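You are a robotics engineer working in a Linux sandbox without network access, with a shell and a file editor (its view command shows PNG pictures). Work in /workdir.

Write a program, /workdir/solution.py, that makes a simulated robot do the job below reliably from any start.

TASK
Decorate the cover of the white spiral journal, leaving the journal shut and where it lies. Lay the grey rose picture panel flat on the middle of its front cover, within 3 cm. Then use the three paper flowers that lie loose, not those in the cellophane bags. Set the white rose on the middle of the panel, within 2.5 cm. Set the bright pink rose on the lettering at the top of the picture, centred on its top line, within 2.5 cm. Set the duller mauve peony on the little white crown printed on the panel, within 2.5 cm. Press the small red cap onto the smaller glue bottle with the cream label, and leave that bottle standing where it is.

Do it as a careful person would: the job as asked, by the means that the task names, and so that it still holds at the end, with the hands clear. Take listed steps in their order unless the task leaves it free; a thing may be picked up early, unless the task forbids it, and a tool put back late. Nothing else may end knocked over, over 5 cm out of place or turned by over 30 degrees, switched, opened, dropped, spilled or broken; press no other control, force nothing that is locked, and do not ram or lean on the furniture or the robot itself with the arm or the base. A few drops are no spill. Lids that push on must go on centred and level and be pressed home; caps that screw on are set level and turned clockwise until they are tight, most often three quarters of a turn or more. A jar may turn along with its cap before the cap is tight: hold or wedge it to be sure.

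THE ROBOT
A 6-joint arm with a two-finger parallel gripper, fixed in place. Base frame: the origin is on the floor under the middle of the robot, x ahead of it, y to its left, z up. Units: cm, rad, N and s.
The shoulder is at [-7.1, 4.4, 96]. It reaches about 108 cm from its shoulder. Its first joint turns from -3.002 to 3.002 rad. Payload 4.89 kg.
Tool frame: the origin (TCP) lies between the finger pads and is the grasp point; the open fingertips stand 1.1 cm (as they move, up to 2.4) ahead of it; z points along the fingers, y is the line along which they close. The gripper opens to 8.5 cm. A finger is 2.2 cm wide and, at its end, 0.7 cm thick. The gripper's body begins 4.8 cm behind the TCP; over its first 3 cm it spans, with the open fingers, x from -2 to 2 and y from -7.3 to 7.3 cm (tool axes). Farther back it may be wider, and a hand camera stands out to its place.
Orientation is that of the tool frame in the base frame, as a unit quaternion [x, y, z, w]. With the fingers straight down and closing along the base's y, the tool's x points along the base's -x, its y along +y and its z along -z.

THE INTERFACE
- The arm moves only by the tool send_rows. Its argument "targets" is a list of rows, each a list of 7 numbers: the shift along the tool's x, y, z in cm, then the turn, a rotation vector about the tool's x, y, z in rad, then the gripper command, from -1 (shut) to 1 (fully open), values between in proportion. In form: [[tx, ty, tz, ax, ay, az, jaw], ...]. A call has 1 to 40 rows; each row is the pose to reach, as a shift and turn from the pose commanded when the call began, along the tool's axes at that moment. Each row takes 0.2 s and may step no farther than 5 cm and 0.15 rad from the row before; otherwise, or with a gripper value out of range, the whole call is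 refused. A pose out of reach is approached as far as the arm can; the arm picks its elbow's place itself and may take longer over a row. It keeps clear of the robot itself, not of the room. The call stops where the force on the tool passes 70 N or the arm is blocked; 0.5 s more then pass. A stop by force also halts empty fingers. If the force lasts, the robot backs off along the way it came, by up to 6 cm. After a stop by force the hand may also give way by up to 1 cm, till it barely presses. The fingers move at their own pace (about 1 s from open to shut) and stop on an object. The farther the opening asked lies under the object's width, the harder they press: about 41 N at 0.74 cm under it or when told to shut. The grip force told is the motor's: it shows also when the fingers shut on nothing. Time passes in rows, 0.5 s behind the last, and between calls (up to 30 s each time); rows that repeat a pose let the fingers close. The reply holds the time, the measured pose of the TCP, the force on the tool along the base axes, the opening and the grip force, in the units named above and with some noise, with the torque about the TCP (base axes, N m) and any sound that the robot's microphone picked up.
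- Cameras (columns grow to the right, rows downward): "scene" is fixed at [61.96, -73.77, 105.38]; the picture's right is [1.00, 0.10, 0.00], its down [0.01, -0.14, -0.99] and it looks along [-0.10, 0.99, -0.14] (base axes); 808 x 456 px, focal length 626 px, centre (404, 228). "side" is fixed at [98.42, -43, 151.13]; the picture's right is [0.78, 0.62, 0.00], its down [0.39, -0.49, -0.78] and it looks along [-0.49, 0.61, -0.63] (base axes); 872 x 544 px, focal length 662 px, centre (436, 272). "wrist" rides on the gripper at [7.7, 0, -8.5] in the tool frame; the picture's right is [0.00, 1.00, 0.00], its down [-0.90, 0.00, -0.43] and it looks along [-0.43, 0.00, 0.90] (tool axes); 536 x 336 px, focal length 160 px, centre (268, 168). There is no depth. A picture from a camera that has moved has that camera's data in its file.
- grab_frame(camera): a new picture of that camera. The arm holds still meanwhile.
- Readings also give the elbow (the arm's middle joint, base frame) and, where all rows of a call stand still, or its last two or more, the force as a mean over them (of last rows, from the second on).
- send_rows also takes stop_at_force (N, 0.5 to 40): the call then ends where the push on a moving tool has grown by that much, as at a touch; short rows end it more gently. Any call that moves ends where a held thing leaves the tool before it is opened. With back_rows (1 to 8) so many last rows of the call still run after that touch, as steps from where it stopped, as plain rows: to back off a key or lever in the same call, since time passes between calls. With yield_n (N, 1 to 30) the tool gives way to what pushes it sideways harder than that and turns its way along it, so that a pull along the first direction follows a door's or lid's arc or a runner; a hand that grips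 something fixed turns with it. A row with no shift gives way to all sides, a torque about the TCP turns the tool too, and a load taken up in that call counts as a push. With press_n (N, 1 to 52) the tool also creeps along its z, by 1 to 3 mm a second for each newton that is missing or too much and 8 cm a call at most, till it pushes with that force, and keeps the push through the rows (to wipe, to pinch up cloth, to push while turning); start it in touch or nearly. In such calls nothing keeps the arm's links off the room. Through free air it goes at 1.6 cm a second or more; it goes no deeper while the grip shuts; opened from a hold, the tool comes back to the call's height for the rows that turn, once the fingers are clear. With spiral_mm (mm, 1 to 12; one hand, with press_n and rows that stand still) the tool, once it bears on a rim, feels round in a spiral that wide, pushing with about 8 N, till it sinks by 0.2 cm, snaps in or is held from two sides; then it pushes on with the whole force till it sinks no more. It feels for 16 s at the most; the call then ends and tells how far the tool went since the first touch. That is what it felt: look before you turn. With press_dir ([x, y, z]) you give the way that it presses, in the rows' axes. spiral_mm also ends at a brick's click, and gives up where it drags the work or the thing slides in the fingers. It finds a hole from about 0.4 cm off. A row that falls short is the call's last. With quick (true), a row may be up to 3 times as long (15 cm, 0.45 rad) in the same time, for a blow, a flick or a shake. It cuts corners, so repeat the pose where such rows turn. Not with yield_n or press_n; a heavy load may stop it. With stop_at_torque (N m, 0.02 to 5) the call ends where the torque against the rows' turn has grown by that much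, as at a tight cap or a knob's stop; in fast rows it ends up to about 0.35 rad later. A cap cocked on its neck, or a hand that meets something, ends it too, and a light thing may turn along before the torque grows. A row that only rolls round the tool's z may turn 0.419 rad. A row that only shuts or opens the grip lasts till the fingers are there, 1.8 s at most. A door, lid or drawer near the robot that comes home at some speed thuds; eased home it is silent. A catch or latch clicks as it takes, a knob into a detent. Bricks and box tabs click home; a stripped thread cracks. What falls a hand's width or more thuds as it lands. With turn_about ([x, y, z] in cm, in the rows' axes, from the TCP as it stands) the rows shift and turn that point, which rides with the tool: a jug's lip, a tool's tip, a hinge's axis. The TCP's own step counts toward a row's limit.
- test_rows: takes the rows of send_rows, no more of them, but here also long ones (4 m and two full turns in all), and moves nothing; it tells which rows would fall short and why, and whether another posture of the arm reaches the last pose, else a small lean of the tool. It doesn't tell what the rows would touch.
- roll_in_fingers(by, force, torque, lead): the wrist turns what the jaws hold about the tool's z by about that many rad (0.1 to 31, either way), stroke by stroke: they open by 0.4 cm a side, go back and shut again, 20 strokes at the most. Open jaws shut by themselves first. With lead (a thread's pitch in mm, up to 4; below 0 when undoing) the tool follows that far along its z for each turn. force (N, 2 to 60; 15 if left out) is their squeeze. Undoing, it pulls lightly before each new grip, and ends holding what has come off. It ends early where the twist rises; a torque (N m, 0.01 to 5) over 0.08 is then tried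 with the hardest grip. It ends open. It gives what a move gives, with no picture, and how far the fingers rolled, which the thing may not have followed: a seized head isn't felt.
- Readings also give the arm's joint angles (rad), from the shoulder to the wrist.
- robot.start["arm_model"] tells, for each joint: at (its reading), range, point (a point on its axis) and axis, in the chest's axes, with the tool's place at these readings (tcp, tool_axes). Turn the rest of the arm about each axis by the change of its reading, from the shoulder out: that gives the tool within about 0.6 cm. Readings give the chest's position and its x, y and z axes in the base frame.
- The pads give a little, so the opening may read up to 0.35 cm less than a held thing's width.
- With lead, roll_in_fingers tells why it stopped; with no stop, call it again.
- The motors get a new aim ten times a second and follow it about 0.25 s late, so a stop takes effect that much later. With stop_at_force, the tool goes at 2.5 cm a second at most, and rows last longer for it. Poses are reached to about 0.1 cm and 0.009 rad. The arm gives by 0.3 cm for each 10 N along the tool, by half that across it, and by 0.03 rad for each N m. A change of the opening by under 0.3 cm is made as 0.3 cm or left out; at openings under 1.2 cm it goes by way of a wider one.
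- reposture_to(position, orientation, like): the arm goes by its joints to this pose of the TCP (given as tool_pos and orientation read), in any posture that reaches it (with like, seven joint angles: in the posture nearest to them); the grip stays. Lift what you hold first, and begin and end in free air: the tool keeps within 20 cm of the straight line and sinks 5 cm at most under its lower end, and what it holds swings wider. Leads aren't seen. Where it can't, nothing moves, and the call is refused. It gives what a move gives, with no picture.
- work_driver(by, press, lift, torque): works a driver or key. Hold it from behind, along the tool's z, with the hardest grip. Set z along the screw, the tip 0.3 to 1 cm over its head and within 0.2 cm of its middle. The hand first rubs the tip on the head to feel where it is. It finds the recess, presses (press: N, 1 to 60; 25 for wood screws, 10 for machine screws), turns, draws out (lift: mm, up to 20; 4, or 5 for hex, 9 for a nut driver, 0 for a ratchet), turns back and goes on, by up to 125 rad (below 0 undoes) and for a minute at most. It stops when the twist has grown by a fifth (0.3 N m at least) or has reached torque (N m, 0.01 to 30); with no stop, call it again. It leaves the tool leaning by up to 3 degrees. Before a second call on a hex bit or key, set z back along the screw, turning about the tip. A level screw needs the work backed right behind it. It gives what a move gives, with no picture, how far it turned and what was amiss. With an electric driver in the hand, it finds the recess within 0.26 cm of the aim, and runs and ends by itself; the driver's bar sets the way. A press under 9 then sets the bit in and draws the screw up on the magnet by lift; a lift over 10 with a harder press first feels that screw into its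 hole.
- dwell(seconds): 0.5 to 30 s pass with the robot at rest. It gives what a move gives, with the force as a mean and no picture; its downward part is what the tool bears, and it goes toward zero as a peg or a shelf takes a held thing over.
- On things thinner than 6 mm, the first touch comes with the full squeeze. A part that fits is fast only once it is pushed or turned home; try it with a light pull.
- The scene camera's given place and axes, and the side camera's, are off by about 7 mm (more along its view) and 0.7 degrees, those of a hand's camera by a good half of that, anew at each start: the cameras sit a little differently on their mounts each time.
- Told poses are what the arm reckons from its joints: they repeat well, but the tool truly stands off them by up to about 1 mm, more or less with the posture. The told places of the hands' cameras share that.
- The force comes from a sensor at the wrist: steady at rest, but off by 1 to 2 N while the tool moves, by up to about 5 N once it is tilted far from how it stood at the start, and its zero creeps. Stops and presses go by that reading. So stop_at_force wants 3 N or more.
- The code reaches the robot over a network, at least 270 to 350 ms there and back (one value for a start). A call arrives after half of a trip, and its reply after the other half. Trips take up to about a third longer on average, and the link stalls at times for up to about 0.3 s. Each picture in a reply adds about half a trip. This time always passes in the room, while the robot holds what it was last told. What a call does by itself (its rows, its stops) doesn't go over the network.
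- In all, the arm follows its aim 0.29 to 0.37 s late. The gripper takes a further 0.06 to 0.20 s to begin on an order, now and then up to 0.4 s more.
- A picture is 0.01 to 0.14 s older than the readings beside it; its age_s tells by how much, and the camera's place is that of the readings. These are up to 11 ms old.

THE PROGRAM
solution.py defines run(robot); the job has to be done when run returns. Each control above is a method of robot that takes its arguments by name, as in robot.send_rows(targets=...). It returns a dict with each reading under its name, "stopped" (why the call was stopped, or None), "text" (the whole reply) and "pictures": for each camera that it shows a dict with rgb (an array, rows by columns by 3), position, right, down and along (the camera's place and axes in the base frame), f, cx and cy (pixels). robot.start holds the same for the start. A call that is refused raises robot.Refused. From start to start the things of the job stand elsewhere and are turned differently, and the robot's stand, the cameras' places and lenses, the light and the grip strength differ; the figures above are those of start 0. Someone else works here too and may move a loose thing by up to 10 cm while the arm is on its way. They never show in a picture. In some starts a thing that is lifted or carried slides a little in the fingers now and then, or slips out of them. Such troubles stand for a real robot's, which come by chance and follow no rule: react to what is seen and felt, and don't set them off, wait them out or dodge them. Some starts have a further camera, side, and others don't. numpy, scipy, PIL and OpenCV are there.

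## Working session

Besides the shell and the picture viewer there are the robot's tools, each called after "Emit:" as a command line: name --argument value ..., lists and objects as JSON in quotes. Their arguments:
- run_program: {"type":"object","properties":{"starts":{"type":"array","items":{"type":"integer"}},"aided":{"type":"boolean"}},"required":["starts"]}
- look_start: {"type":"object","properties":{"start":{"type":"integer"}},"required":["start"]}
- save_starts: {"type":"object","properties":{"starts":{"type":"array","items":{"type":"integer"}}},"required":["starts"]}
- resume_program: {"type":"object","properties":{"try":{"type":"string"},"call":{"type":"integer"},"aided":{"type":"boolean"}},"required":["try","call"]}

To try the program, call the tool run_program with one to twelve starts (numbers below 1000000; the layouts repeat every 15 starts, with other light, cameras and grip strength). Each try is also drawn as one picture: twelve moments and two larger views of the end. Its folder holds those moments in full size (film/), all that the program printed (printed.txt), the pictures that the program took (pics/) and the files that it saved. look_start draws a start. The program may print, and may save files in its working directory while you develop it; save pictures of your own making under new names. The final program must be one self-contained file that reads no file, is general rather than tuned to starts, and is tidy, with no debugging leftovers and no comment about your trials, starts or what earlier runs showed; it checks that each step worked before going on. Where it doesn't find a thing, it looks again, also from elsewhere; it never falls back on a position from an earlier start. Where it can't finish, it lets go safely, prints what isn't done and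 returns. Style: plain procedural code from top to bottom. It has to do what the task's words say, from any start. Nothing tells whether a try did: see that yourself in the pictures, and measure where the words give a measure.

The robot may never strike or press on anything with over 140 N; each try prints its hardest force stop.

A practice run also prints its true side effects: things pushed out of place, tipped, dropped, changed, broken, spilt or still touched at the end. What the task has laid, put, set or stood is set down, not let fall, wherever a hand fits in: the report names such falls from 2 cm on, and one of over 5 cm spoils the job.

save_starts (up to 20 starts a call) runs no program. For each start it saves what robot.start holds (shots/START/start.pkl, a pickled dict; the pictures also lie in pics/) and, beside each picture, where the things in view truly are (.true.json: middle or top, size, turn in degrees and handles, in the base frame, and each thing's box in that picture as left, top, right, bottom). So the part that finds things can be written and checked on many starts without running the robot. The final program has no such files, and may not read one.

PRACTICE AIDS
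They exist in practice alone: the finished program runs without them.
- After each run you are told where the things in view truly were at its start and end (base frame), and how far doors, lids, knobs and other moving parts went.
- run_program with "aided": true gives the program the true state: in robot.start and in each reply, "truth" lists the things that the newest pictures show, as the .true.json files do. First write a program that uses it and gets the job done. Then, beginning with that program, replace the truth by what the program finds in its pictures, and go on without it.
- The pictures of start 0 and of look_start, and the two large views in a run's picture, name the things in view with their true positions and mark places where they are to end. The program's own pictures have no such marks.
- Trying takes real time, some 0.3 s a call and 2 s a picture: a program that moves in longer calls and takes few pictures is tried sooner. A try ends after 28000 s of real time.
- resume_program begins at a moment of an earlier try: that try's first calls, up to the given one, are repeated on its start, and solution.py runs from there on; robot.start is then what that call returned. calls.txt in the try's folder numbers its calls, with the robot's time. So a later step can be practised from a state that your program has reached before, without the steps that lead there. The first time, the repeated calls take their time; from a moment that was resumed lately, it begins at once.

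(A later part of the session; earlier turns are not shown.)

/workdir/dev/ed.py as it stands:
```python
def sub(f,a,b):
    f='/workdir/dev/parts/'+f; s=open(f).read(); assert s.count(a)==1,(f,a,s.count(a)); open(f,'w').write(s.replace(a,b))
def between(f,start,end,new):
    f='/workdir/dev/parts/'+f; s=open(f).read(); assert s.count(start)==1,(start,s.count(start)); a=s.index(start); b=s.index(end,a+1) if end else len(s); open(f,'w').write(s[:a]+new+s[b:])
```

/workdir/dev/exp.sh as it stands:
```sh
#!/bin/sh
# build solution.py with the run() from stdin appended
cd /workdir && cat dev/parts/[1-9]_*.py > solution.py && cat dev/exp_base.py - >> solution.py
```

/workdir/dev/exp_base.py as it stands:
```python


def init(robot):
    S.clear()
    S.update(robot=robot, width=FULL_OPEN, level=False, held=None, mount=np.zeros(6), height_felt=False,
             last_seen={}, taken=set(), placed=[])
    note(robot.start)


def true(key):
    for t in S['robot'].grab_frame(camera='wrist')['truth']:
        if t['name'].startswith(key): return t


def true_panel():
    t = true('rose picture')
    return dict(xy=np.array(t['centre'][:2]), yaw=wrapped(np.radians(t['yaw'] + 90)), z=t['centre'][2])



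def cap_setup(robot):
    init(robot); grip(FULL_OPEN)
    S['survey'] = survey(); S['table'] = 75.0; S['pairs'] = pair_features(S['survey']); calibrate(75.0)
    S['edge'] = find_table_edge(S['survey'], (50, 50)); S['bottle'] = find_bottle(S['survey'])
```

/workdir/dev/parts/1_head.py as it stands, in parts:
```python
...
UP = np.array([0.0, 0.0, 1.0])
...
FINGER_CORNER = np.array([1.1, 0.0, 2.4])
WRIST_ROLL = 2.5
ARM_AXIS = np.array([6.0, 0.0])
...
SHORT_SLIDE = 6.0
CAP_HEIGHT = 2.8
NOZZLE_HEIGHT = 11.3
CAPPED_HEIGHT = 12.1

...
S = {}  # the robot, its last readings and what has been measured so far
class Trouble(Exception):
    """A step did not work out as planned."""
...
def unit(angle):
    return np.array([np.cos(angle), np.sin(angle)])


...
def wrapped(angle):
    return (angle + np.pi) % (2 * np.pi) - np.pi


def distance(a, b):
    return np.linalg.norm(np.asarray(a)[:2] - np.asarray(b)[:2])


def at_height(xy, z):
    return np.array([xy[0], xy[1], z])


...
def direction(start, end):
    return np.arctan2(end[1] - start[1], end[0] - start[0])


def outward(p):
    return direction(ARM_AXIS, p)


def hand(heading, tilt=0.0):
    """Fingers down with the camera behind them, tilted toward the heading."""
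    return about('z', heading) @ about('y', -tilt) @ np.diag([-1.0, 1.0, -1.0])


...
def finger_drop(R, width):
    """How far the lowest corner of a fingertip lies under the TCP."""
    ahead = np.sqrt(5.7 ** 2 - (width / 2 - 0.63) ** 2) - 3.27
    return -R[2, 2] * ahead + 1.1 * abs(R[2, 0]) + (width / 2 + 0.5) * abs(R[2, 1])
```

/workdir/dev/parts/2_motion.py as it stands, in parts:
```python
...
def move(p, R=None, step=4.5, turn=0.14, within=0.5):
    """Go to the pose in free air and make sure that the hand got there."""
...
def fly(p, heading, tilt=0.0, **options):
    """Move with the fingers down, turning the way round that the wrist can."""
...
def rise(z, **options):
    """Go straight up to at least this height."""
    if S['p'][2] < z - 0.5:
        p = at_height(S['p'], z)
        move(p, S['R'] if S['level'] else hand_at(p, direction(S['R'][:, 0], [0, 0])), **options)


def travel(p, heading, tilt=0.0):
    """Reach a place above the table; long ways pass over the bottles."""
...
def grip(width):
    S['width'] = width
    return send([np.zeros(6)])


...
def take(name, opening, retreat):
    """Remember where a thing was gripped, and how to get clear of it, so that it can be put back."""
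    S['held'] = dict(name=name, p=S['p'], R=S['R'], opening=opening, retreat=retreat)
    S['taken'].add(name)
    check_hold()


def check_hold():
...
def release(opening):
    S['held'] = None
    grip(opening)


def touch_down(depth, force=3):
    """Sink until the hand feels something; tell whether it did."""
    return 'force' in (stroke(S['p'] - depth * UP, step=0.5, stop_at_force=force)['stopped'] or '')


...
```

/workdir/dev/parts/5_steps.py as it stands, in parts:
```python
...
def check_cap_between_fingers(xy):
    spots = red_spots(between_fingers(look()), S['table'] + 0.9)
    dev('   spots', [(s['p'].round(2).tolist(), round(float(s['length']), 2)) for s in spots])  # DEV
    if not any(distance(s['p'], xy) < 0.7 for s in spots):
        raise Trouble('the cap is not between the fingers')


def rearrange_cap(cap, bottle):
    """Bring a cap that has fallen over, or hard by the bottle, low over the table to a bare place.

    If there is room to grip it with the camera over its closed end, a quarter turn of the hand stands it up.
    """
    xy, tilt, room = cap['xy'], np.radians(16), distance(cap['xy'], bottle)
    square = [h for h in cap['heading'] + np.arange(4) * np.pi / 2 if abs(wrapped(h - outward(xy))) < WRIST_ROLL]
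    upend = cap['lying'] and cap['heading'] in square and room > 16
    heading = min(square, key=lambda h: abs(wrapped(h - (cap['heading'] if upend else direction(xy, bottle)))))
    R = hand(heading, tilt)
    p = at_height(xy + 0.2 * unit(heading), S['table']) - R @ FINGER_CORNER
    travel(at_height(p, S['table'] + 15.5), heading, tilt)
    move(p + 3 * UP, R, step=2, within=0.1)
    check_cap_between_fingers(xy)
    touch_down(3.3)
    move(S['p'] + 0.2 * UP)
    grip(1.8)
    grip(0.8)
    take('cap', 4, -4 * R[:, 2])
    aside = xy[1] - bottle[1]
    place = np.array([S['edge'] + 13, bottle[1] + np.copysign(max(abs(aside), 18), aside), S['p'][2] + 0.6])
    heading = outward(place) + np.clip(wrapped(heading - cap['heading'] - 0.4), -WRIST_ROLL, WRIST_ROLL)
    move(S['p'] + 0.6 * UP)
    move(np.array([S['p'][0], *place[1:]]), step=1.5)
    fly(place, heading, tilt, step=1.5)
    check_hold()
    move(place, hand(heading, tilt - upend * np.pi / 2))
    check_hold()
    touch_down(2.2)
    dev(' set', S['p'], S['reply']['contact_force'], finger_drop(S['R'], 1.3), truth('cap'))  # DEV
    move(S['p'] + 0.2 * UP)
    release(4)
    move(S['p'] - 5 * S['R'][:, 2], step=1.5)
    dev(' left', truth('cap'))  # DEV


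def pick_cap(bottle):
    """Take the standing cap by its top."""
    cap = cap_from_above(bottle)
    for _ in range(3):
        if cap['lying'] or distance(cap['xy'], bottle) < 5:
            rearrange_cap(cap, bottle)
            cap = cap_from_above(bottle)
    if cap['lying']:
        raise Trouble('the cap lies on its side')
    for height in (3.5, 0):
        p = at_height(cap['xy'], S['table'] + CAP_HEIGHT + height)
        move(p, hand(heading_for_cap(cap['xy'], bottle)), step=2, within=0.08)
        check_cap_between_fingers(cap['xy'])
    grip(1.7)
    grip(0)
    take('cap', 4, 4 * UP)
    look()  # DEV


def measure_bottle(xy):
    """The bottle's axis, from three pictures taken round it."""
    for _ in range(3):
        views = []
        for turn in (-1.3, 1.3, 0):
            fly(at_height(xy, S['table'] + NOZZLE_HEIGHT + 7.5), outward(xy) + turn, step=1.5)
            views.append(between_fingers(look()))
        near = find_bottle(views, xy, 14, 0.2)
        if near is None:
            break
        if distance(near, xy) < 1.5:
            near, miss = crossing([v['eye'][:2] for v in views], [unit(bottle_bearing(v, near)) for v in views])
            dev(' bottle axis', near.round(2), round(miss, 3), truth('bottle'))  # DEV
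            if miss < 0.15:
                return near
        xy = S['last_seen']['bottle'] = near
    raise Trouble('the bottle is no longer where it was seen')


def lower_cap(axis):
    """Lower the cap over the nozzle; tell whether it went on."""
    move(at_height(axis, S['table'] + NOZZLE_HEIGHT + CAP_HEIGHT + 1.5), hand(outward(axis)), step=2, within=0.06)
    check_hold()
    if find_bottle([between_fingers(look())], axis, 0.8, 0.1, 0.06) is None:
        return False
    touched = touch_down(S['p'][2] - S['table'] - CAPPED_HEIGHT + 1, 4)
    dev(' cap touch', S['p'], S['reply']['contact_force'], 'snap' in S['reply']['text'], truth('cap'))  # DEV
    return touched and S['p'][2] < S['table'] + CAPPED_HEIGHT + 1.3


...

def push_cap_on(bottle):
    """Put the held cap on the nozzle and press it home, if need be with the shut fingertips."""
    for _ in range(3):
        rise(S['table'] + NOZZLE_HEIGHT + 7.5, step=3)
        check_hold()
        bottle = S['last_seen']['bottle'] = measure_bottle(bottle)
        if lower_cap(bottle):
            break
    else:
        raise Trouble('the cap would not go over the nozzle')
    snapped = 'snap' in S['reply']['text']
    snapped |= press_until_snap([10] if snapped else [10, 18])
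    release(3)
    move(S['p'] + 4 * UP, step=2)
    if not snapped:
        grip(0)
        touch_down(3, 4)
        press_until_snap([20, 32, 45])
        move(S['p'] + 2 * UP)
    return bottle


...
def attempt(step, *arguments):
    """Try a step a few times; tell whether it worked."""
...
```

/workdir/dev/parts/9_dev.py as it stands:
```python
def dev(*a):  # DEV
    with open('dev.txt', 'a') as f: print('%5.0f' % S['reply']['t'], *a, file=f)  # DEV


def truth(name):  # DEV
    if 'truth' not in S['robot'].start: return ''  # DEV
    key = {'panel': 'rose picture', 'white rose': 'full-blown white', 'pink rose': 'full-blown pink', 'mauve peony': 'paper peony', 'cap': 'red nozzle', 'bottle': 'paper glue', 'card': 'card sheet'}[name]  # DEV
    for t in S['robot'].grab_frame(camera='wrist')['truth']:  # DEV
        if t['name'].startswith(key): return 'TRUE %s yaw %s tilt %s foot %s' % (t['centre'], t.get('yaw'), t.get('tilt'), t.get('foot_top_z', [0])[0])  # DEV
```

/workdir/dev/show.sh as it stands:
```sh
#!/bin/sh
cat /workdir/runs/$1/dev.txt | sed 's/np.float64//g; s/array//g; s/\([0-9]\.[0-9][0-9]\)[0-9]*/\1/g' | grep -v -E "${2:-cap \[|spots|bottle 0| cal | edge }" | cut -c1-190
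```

Emit:
run_program --starts '[2]' --aided true

```text
start 2: the program ran to its end; ended at 20 s after 44 calls; force stops 0; side effects: none; picture: runs/043_start2/film.png
truly, at the start (base frame, cm): rose picture panel middle [28.0, 51.2, 75.1], turned -90.0 degrees; front of the white journal top [91.0, 21.2, 77.0], turned -90.0 degrees; full-blown white paper rose middle [77.9, 37.5, 76.0], turned -90.0 degrees; full-blown pink paper rose middle [78.7, 40.8, 76.0], turned -90.0 degrees; back of the picture panel, along its top edge top [33.4, 51.2, 75.0], turned 90.0 degrees; paper peony middle [54.1, 40.5, 76.0], turned -90.0 degrees; lower right corner of the picture panel top [24.4, 48.4, 75.1], turned -90.0 degrees; paper glue bottle middle [30.9, -14.9, 80.6], turned -172.0 degrees; white card offcut middle [52.5, 58.0, 75.0], its own corners [[52.2, 63.0, 75.0], [51.5, 53.1, 75.0], [52.9, 53.0, 75.0], [53.6, 62.9, 75.0]], 100% lying open
truly, at the end (base frame, cm): rose picture panel middle [28.0, 51.2, 75.1], turned -90.0 degrees; front of the white journal top [91.0, 21.2, 77.0], turned -90.0 degrees; full-blown white paper rose middle [77.9, 37.5, 76.0], turned -90.0 degrees; full-blown pink paper rose middle [78.7, 40.8, 76.0], turned -90.0 degrees; back of the picture panel, along its top edge top [33.4, 51.2, 75.0], turned 90.0 degrees; paper peony middle [54.1, 40.5, 76.0], turned -90.0 degrees; lower right corner of the picture panel top [24.4, 48.4, 75.1], turned -90.0 degrees; paper glue bottle middle [30.9, -14.9, 80.6], turned -172.0 degrees; card sheet middle [65.9, 21.1, 75.2], its own corners [[51.7, 31.8, 75.2], [52.2, 9.8, 75.2], [80.2, 10.4, 75.2], [79.6, 32.4, 75.2]], 100% lying open; black card offcut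 middle [56.5, 57.0, 75.0], its own corners [[54.5, 62.1, 75.0], [56.8, 51.5, 75.0], [58.5, 51.9, 75.0], [56.3, 62.5, 75.0]], 100% lying open; craft mat middle [74.2, 15.9, 75.1], turned -90.0 degrees; white card offcut middle [52.5, 58.0, 75.0], its own corners [[52.2, 63.0, 75.0], [51.5, 53.1, 75.0], [52.9, 53.0, 75.0], [53.6, 62.9, 75.0]], 100% lying open; large cream paper rose middle [76.0, 44.5, 76.1], turned -33.0 degrees; lace border strip middle [75.2, 13.0, 75.3], its own corners [[77.9, 18.4, 75.3], [69.4, 11.7, 75.3], [72.5, 7.7, 75.3], [81.0, 14.4, 75.3]], 100% lying open; large deep pink paper rose middle [79.3, 44.8, 76.1], turned -90.0 degrees; large cream paper rose middle [77.3, 48.4, 75.9], turned -106.0 degrees
35 ['every row is', 'every row is', 'every row is', 'every row is', 'every row is', 'every row is in reach']
20 ['ok', 'ok', 'every row is', 'every row is', 'every row is', 'every row is']
10 ['ok', 'ok', 'ok', 'ok', 'every row is', 'every row is']
3 ["would fall short: row 2, 3 (row 2: the arm would meet the robot's body; short by 8.7 cm and 0.262 rad; another", 'ok', 'ok', 'ok', 'ok', 'every row is']
-8 ['ok', 'ok', 'ok', 'ok', 'ok', 'every row is']
-20 ['ok', 'ok', 'every row is', 'every row is', 'every row is', 'every row is']
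-33 ['every row is', 'every row is', 'every row is', 'every row is', 'every row is', 'every row is']
```

```bash
cd /workdir/dev && python3 - <<'E'
from ed import *
between('5_steps.py',"def rearrange_cap(","def pick_cap(",'''def rearrange_cap(cap, bottle):
    """Bring a cap that has fallen over, or into a tight spot, low over the table to a bare place.

    If there is room to grip it with the camera over its closed end, swinging the hand over stands it up.
    """
    def awkward(h):
        return abs(wrapped(h - outward(xy))) > WRIST_ROLL or distance(xy - 12 * unit(h), ARM_AXIS) < 26

    xy, heading, tilt = cap['xy'], cap['heading'], np.radians(28)
    upend = cap['lying'] and distance(xy, bottle) > 16 and not awkward(heading)
    if not upend:
        heading = min(heading + np.arange(4) * np.pi / 2,
                      key=lambda h: (awkward(h), abs(wrapped(h - direction(xy, bottle)))))
    R, skew = hand(heading, tilt), heading - cap['heading']
    p = at_height(xy + 0.5 * cap['lying'] * np.cos(skew) * unit(heading), S['table']) - R @ FINGER_CORNER
    travel(at_height(p, S['table'] + 15.5), heading, tilt)
    move(p + 3 * UP, R, step=2, within=0.1)
    check_cap_between_fingers(xy)
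    touch_down(3.3)
    move(S['p'] + 0.2 * UP)
    grip(1.8)
    grip(0.8)
    take('cap', 4, -4 * R[:, 2])
    y = bottle[1] + np.copysign(max(abs(xy[1] - bottle[1]), 18), xy[1] - bottle[1])
    place = np.array([max(S['edge'] + 16, ARM_AXIS[0] + np.sqrt(max(40 ** 2 - y ** 2, 0))), y, S['p'][2] + 0.7])
    heading = outward(place) + np.clip(wrapped(skew - outward(place)), -WRIST_ROLL, WRIST_ROLL)
    move(S['p'] + 0.7 * UP)
    move(np.array([max(S['p'][0], place[0] - 4), *place[1:]]), step=1.5)
    fly(place, heading, tilt, step=1.5)
    check_hold()
    move(place, hand(heading, tilt - upend * CAP_LYING_TILT))
    check_hold()
    touch_down(2.2)
    dev(' set', S['p'], S['reply']['contact_force'], finger_drop(S['R'], 1.3), truth('cap'))  # DEV
    move(S['p'] + 0.15 * UP)
    for opening in (1.5, 4):
        release(opening)
        dev(' open', truth('cap'))  # DEV
    move(S['p'] - 5 * S['R'][:, 2], step=1.5)
    dev(' left', truth('cap'))  # DEV


''')
sub('5_steps.py',"if cap['lying'] or distance(cap['xy'], bottle) < 5:","if cap['lying'] or distance(cap['xy'], bottle) < 5 or distance(cap['xy'], ARM_AXIS) < 30:")
sub('1_head.py',"CAP_HEIGHT = 2.8\n","CAP_HEIGHT = 2.8\nCAP_LYING_TILT = np.radians(96.5)\n")
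between('5_steps.py',"def push_cap_on(","    snapped = 'snap'",'''def push_cap_on(bottle):
    """Put the held cap on the nozzle and press it home, if need be with the shut fingertips."""
    for k in range(3):
        rise(S['table'] + NOZZLE_HEIGHT + (7.5 if k else CAP_HEIGHT + 1.5), step=2)
        check_hold()
        if k:
            bottle = measure_bottle(bottle)
        if lower_cap(bottle):
            break
    else:
        raise Trouble('the cap would not go over the nozzle')
''')
sub('5_steps.py',"hand(outward(axis)), step=2, within=0.06)","hand(outward(axis)), step=1.5, within=0.06)")
sub('5_steps.py',"""            fly(at_height(xy, S['table'] + NOZZLE_HEIGHT + 7.5), outward(xy) + turn, step=1.5)""","""            travel(at_height(xy, S['table'] + NOZZLE_HEIGHT + 7.5), outward(xy) + turn)""")
sub('5_steps.py',"""            if miss < 0.15:
                return near
""","""            if miss < 0.15:
                S['last_seen']['bottle'] = near
                return near
""")
sub('5_steps.py',"""        return
    pick_cap(bottle)
""","""        return
    grip(4)
    bottle = measure_bottle(bottle)
    pick_cap(bottle)
""")
E
sh exp.sh <<'E'
def run(robot):
    cap_setup(robot)
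    print(attempt(cap_bottle))
E
```

```text
(no output)
```

Emit:
resume_program --try "035_start2" --call 15 --aided true

```text
start 2: the program ran to its end; ended at 205 s after 110 calls; force stops 0; side effects: none; picture: runs/044_start2/film.png
truly, at the start (base frame, cm): rose picture panel middle [28.0, 51.2, 75.1], turned -90.0 degrees; front of the white journal top [91.0, 21.2, 77.0], turned -90.0 degrees; full-blown white paper rose middle [77.9, 37.5, 76.0], turned -90.0 degrees; full-blown pink paper rose middle [78.7, 40.8, 76.0], turned -90.0 degrees; back of the picture panel, along its top edge top [33.4, 51.2, 75.0], turned 90.0 degrees; paper peony middle [54.1, 40.5, 76.0], turned -90.0 degrees; lower right corner of the picture panel top [24.4, 48.4, 75.1], turned -90.0 degrees; paper glue bottle middle [30.9, -14.9, 80.6], turned -172.0 degrees; white card offcut middle [52.5, 58.0, 75.0], its own corners [[52.2, 63.0, 75.0], [51.5, 53.1, 75.0], [52.9, 53.0, 75.0], [53.6, 62.9, 75.0]], 100% lying open
truly, at the end (base frame, cm): rose picture panel middle [28.0, 51.2, 75.1], turned -90.0 degrees; front of the white journal top [91.0, 21.2, 77.0], turned -90.0 degrees; full-blown white paper rose middle [77.9, 37.5, 76.0], turned -90.0 degrees; full-blown pink paper rose middle [78.7, 40.8, 76.0], turned -90.0 degrees; back of the picture panel, along its top edge top [33.4, 51.2, 75.0], turned 90.0 degrees; paper peony middle [54.1, 40.5, 76.0], turned -90.0 degrees; lower right corner of the picture panel top [24.4, 48.4, 75.1], turned -90.0 degrees; paper glue bottle middle [30.9, -14.9, 80.6], turned -172.0 degrees; red nozzle cap middle [30.9, -14.9, 85.7], turned 62.0 degrees; tacky glue bottle middle [67.0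, -28.0, 81.5], turned 85.0 degrees; ivory paper rosebud middle [65.6, -2.6, 75.7], turned -12.0 degrees; small pale pink paper rose middle [66.6, -5.1, 75.9], turned 89.0 degrees; bone folder middle [54.5, -43.3, 75.2], turned 82.0 degrees; small pale pink paper rose middle [67.8, -2.2, 75.9], turned -120.0 degrees
truly, parts that move: white journal cover turns from 0 (shut) to 180 (open) degrees: -0 at the start, -0 to -0 on the way, -0 at the end; first chipboard page of the white journal turns from 0 (shut) to 180 (open) degrees: -0 at the start, -0 to -0 on the way, -0 at the end; second chipboard page of the white journal turns from 0 (shut) to 180 (open) degrees: -0 at the start, -0 to -0 on the way, -0 at the end; third chipboard page of the white journal turns from 0 (shut) to 180 (open) degrees: -0 at the start, -0 to -0 on the way, -0 at the end; fourth chipboard page of the white journal turns from 0 (shut) to 180 (open) degrees: -0 at the start, -0 to -0 on the way, -0 at the end; fifth chipboard page of the white journal turns from 0 (shut) to 180 (open) degrees: -0 at the start, -0 to -0 on the way, -0 at the end; sixth chipboard page of the white journal turns from 0 (shut) to 180 (open) degrees: -0 at the start, -0 to -0 on the way, -0 at the end; seventh chipboard page of the white journal turns from 0 (shut) to 180 (open) degrees: -0 at the start, -0 to -0 on the way, -0 at the end
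True
```

```bash
sh /workdir/dev/show.sh 044_start2 | head -70
```

```text
   78  bottle axis [ 30.87 -14.88] 0.01 TRUE [30.9, -14.9, 80.6] yaw -172.0 tilt 0 foot 75.0
   90  cap at {'xy': ([52.75,  3.40]), 'z': (75.34), 'lying': np.True_, 'heading': (-1.83)} TRUE [52.9, 3.6, 75.6] yaw -14.0 tilt 96 foot 74.6
  132  set [45.87  3.34 77.12] [3.0, 0.0, 0.3] 1.91 TRUE [43.5, 3.4, 78.0] yaw 45.0 tilt 3 foot 76.5
  136  open TRUE [43.1, 3.3, 76.4] yaw 84.0 tilt 0 foot 75.0
  138  open TRUE [43.1, 3.3, 76.4] yaw 84.0 tilt 0 foot 75.0
  141  left TRUE [43.1, 3.3, 76.4] yaw 84.0 tilt 0 foot 75.0
  158  cap at {'xy': ([43.08,  3.37 ]), 'z': (75.19), 'lying': np.False_, 'heading': (-2.04)} TRUE [43.1, 3.3, 76.4] yaw 84.0 tilt 0 foot 75.0
  188  cap touch [ 30.87 -14.93  87.07] [-0.1, 0.0, -0.6] True TRUE [30.9, -14.9, 85.7] yaw 62.0 tilt 0 foot 84.3
  190  cap press [ 30.9  -14.95  87.07] [-0.4, 1.0, 6.2] 1.08 False
  203  capped {'xy': ([ 30.85 , -14.93]), 'z': (85.05), 'lying': np.False_, 'heading': (-2.97)} TRUE [30.9, -14.9, 85.7] yaw 62.0 tilt 0 foot 84.2 TRUE [30.9, -14.9, 80.6] yaw -172.0 tilt 0 
```

```bash
cd /workdir; sh dev/build.sh; wc -l solution.py dev/parts/*; cat dev/build.sh; cat dev/parts/1_head.py dev/parts/2_motion.py
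```

```text
  1231 solution.py
   116 dev/parts/1_head.py
   137 dev/parts/2_motion.py
   112 dev/parts/3_camera.py
   308 dev/parts/4_find.py
   547 dev/parts/5_steps.py
    11 dev/parts/9_dev.py
  2462 total
#!/bin/sh
cd /workdir && cat dev/parts/[1-9]_*.py > solution.py && python3 -c "import solution"
"""Decorate the white journal with the picture panel and three paper flowers, then cap the glue.

Everything is found with the wrist camera, which is first calibrated against the table top.
Lengths are in cm in the base frame; angles are in rad.
"""
import cv2
import numpy as np
from scipy import ndimage, optimize
from scipy.spatial.transform import Rotation

UP = np.array([0.0, 0.0, 1.0])
FULL_OPEN = 8.5
GRIP_STEP = 0.32
FINGER_CORNER = np.array([1.1, 0.0, 2.4])
WRIST_ROLL = 2.5
ARM_AXIS = np.array([6.0, 0.0])

# Sizes of the things; heights count from the table top.
MAT_HEIGHT = 0.2
COVER_HEIGHT = 2.0
PANEL_THICKNESS = 0.1
PANEL_HALF_LENGTH = 7.0
OVERHANG = 4.5
BARE_STRIP = 24.0
LONG_SLIDE = 16.0
SHORT_SLIDE = 6.0
CAP_HEIGHT = 2.8
CAP_LYING_TILT = np.radians(96.5)
NOZZLE_HEIGHT = 11.3
CAPPED_HEIGHT = 12.1

# Radius of the head, tint (red and blue over green), place on the panel (up, left) and the miss allowed there.
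FLOWERS = {
    'white rose': dict(radius=1.70, tint=1.02, place=(0.3, 0.0), slack=1.5),
    'pink rose': dict(radius=1.68, tint=1.23, place=(4.9, 0.0), slack=1.4),
    'mauve peony': dict(radius=1.50, tint=1.11, place=(-3.35, -2.4), slack=1.0),
}

# Hand places that take in the whole table: x, y, z, heading and tilt in degrees.
SURVEY = [(38, 0, 110, 0, 0), (52, 5, 108, -70, 0), (56, 15, 108, 10, 15), (42, 48, 108, 0, -5),
          (52, 42, 103, 110, 0), (72, 38, 100, -55, 0), (80, 40, 98, 25, 10), (84, 20, 100, 10, 26)]

# The two arm postures: fingers down, and wrist flipped for a level pinch.
DOWN_JOINTS = [0.2, 0.1, 0.0, 1.7, 1.8, 1.57, 0.2]
LEVEL_JOINTS = [0.6, 0.3, 0.0, 1.6, -0.1, -0.85, -1.9]
DOWN_STATION = np.array([55.0, 22.0, 105.0])
LEVEL_STATION = np.array([40.0, 58.0, 108.0])
PINCH_HEADING = np.radians(35)
PINCH_LANE = (52.0, 60.0)

S = {}  # the robot, its last readings and what has been measured so far


class Trouble(Exception):
    """A step did not work out as planned."""


# ---------------------------------------------------------------- geometry

def unit(angle):
    return np.array([np.cos(angle), np.sin(angle)])


def turned(xy, angle):
    c, s = np.cos(angle), np.sin(angle)
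    return np.asarray(xy, float) @ np.array([[c, s], [-s, c]])


def wrapped(angle):
    return (angle + np.pi) % (2 * np.pi) - np.pi


def distance(a, b):
    return np.linalg.norm(np.asarray(a)[:2] - np.asarray(b)[:2])


def at_height(xy, z):
    return np.array([xy[0], xy[1], z])


def about(axis, angle):
    return Rotation.from_euler(axis, angle).as_matrix()


def direction(start, end):
    return np.arctan2(end[1] - start[1], end[0] - start[0])


def outward(p):
    return direction(ARM_AXIS, p)


def hand(heading, tilt=0.0):
    """Fingers down with the camera behind them, tilted toward the heading."""
    return about('z', heading) @ about('y', -tilt) @ np.diag([-1.0, 1.0, -1.0])


def hand_at(p, heading, tilt=0.0):
    """The same, leaning outward just as far as the arm needs to reach p."""
    beyond = distance(p, ARM_AXIS) - 91.2 + 0.009 * (p[2] - 77) ** 2
    lean = np.arcsin(np.clip(beyond / 22.5, 0, 0.6)) - tilt * np.cos(heading - outward(p))
    axis = np.append(unit(outward(p) - np.pi / 2), 0)
    return Rotation.from_rotvec(axis * max(lean, 0) * (beyond > 0)).as_matrix() @ hand(heading, tilt)


def level_hand(heading, tilt=np.pi / 2):
    """Fingers pointing along the heading, one above the other."""
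    return hand(heading, tilt) @ about('z', np.pi / 2)


def finger_drop(R, width):
    """How far the lowest corner of a fingertip lies under the TCP."""
    ahead = np.sqrt(5.7 ** 2 - (width / 2 - 0.63) ** 2) - 3.27
    return -R[2, 2] * ahead + 1.1 * abs(R[2, 0]) + (width / 2 + 0.5) * abs(R[2, 1])


# ---------------------------------------------------------------- motion

def note(reply):
    S['reply'] = reply
    S['p'] = np.array(reply['tool_pos'], float)
    S['R'] = Rotation.from_quat(reply['orientation']).as_matrix()
    return reply


def send(rows, **options):
    jaw = 2 * S['width'] / FULL_OPEN - 1
    targets = [[float(v) for v in (*row, jaw)] for row in rows]
    return note(S['robot'].send_rows(targets=targets, **options))


def remaining(p, R):
    """Shift and turn from the present pose to (p, R), along the tool's axes."""
    return S['R'].T @ (p - S['p']), Rotation.from_matrix(S['R'].T @ R).as_rotvec()


def stroke(p, R=None, step=4.5, turn=0.14, **options):
    """One call along the straight line toward the pose."""
    shift, spin = remaining(p, S['R'] if R is None else R)
    n = int(max(np.linalg.norm(shift) / step, np.linalg.norm(spin) / turn)) + 1
    return send([np.r_[shift, spin] * k / n for k in range(1, min(n, 40) + 1)], **options)


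def move(p, R=None, step=4.5, turn=0.14, within=0.5):
    """Go to the pose in free air and make sure that the hand got there."""
    R = S['R'] if R is None else R
    for _ in range(4):
        stopped = stroke(p, R, step, turn)['stopped'] or ''
        if stopped: dev('STOP', S['p'], S['reply']['gripper_width'], S['reply']['grip_force'], stopped)  # DEV
        if stopped and 'left the tool' not in stopped:
            raise Trouble('the hand was stopped: ' + stopped)
        if stopped and S['held']:
            check_hold()
        miss, twist = (np.linalg.norm(v) for v in remaining(p, R))
        if miss < within and twist < 0.03:
            return
    if miss > 0.6 or twist > 0.05:
        raise Trouble('the hand cannot reach %s' % np.round(p, 1))


def fly(p, heading, tilt=0.0, **options):
    """Move with the fingers down, turning the way round that the wrist can."""
    now = wrapped(direction(S['R'][:, 0], [0, 0]) - outward(S['p']))
    then = wrapped(heading - outward(p))
    if abs(then - now) > 2.3:
        half = (S['p'] + p) / 2
        move(half, hand_at(half, outward(half) + (now + then) / 2), **options)
    move(p, hand_at(p, heading, tilt), **options)


def rise(z, **options):
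    """Go straight up to at least this height."""
    if S['p'][2] < z - 0.5:
        p = at_height(S['p'], z)
        move(p, S['R'] if S['level'] else hand_at(p, direction(S['R'][:, 0], [0, 0])), **options)


def travel(p, heading, tilt=0.0):
    """Reach a place above the table; long ways pass over the bottles."""
    safe, far = S['table'] + 19, distance(p, S['p']) > 4
    rise(safe if far else min(safe, p[2]))
    if far and p[2] < safe - 0.5:
        fly(at_height(p, safe), heading, tilt)
    fly(p, heading, tilt)


def grip(width):
    S['width'] = width
    return send([np.zeros(6)])


def settled():
    return send([np.zeros(6)] * 2)


def squeeze():
    """The grip force, as a mean over a few readings."""
    return np.mean([settled()['grip_force'] for _ in range(3)])


def holding():
    """Whether something is between the fingers; a soft hold that has gone slack is tightened once."""
    if S['width'] == 0:
        return settled()['gripper_width'] > PANEL_THICKNESS / 2
    if squeeze() > 0.5:
        return True
    grip(S['width'] - GRIP_STEP)
    return squeeze() > 0.5


def take(name, opening, retreat):
    """Remember where a thing was gripped, and how to get clear of it, so that it can be put back."""
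    S['held'] = dict(name=name, p=S['p'], R=S['R'], opening=opening, retreat=retreat)
    S['taken'].add(name)
    check_hold()


def check_hold():
    name = S['held']['name']
    S['last_seen'][name] = (S['p'] + 2.4 * S['R'][:, 2])[:2]
    if not holding():
        dev('   LOST', name, S['p'], S['reply']['gripper_width'], S['reply']['grip_force'], truth(name))  # DEV
        raise Trouble('the %s is not in the fingers' % name)
    dev('   hold', name, S['p'], S['reply']['gripper_width'], S['reply']['grip_force'], truth(name))  # DEV


def release(opening):
    S['held'] = None
    grip(opening)


def touch_down(depth, force=3):
    """Sink until the hand feels something; tell whether it did."""
    return 'force' in (stroke(S['p'] - depth * UP, step=0.5, stop_at_force=force)['stopped'] or '')


def change_posture(level):
    """Flip the wrist between the fingers-down posture and the one for a level pinch."""
    if S['level'] == level:
        return
    stations = {False: (DOWN_STATION, hand(0), DOWN_JOINTS),
                True: (LEVEL_STATION, level_hand(np.radians(80), np.radians(70)), LEVEL_JOINTS)}
    rise(S['table'] + 19)
    if level:
        fly(DOWN_STATION, 0)
    else:
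        move(*stations[True][:2])
    p, R, joints = stations[level]
    note(S['robot'].reposture_to(position=p.tolist(), orientation=Rotation.from_matrix(R).as_quat().tolist(),
                                 like=joints))
    S['level'] = level
```

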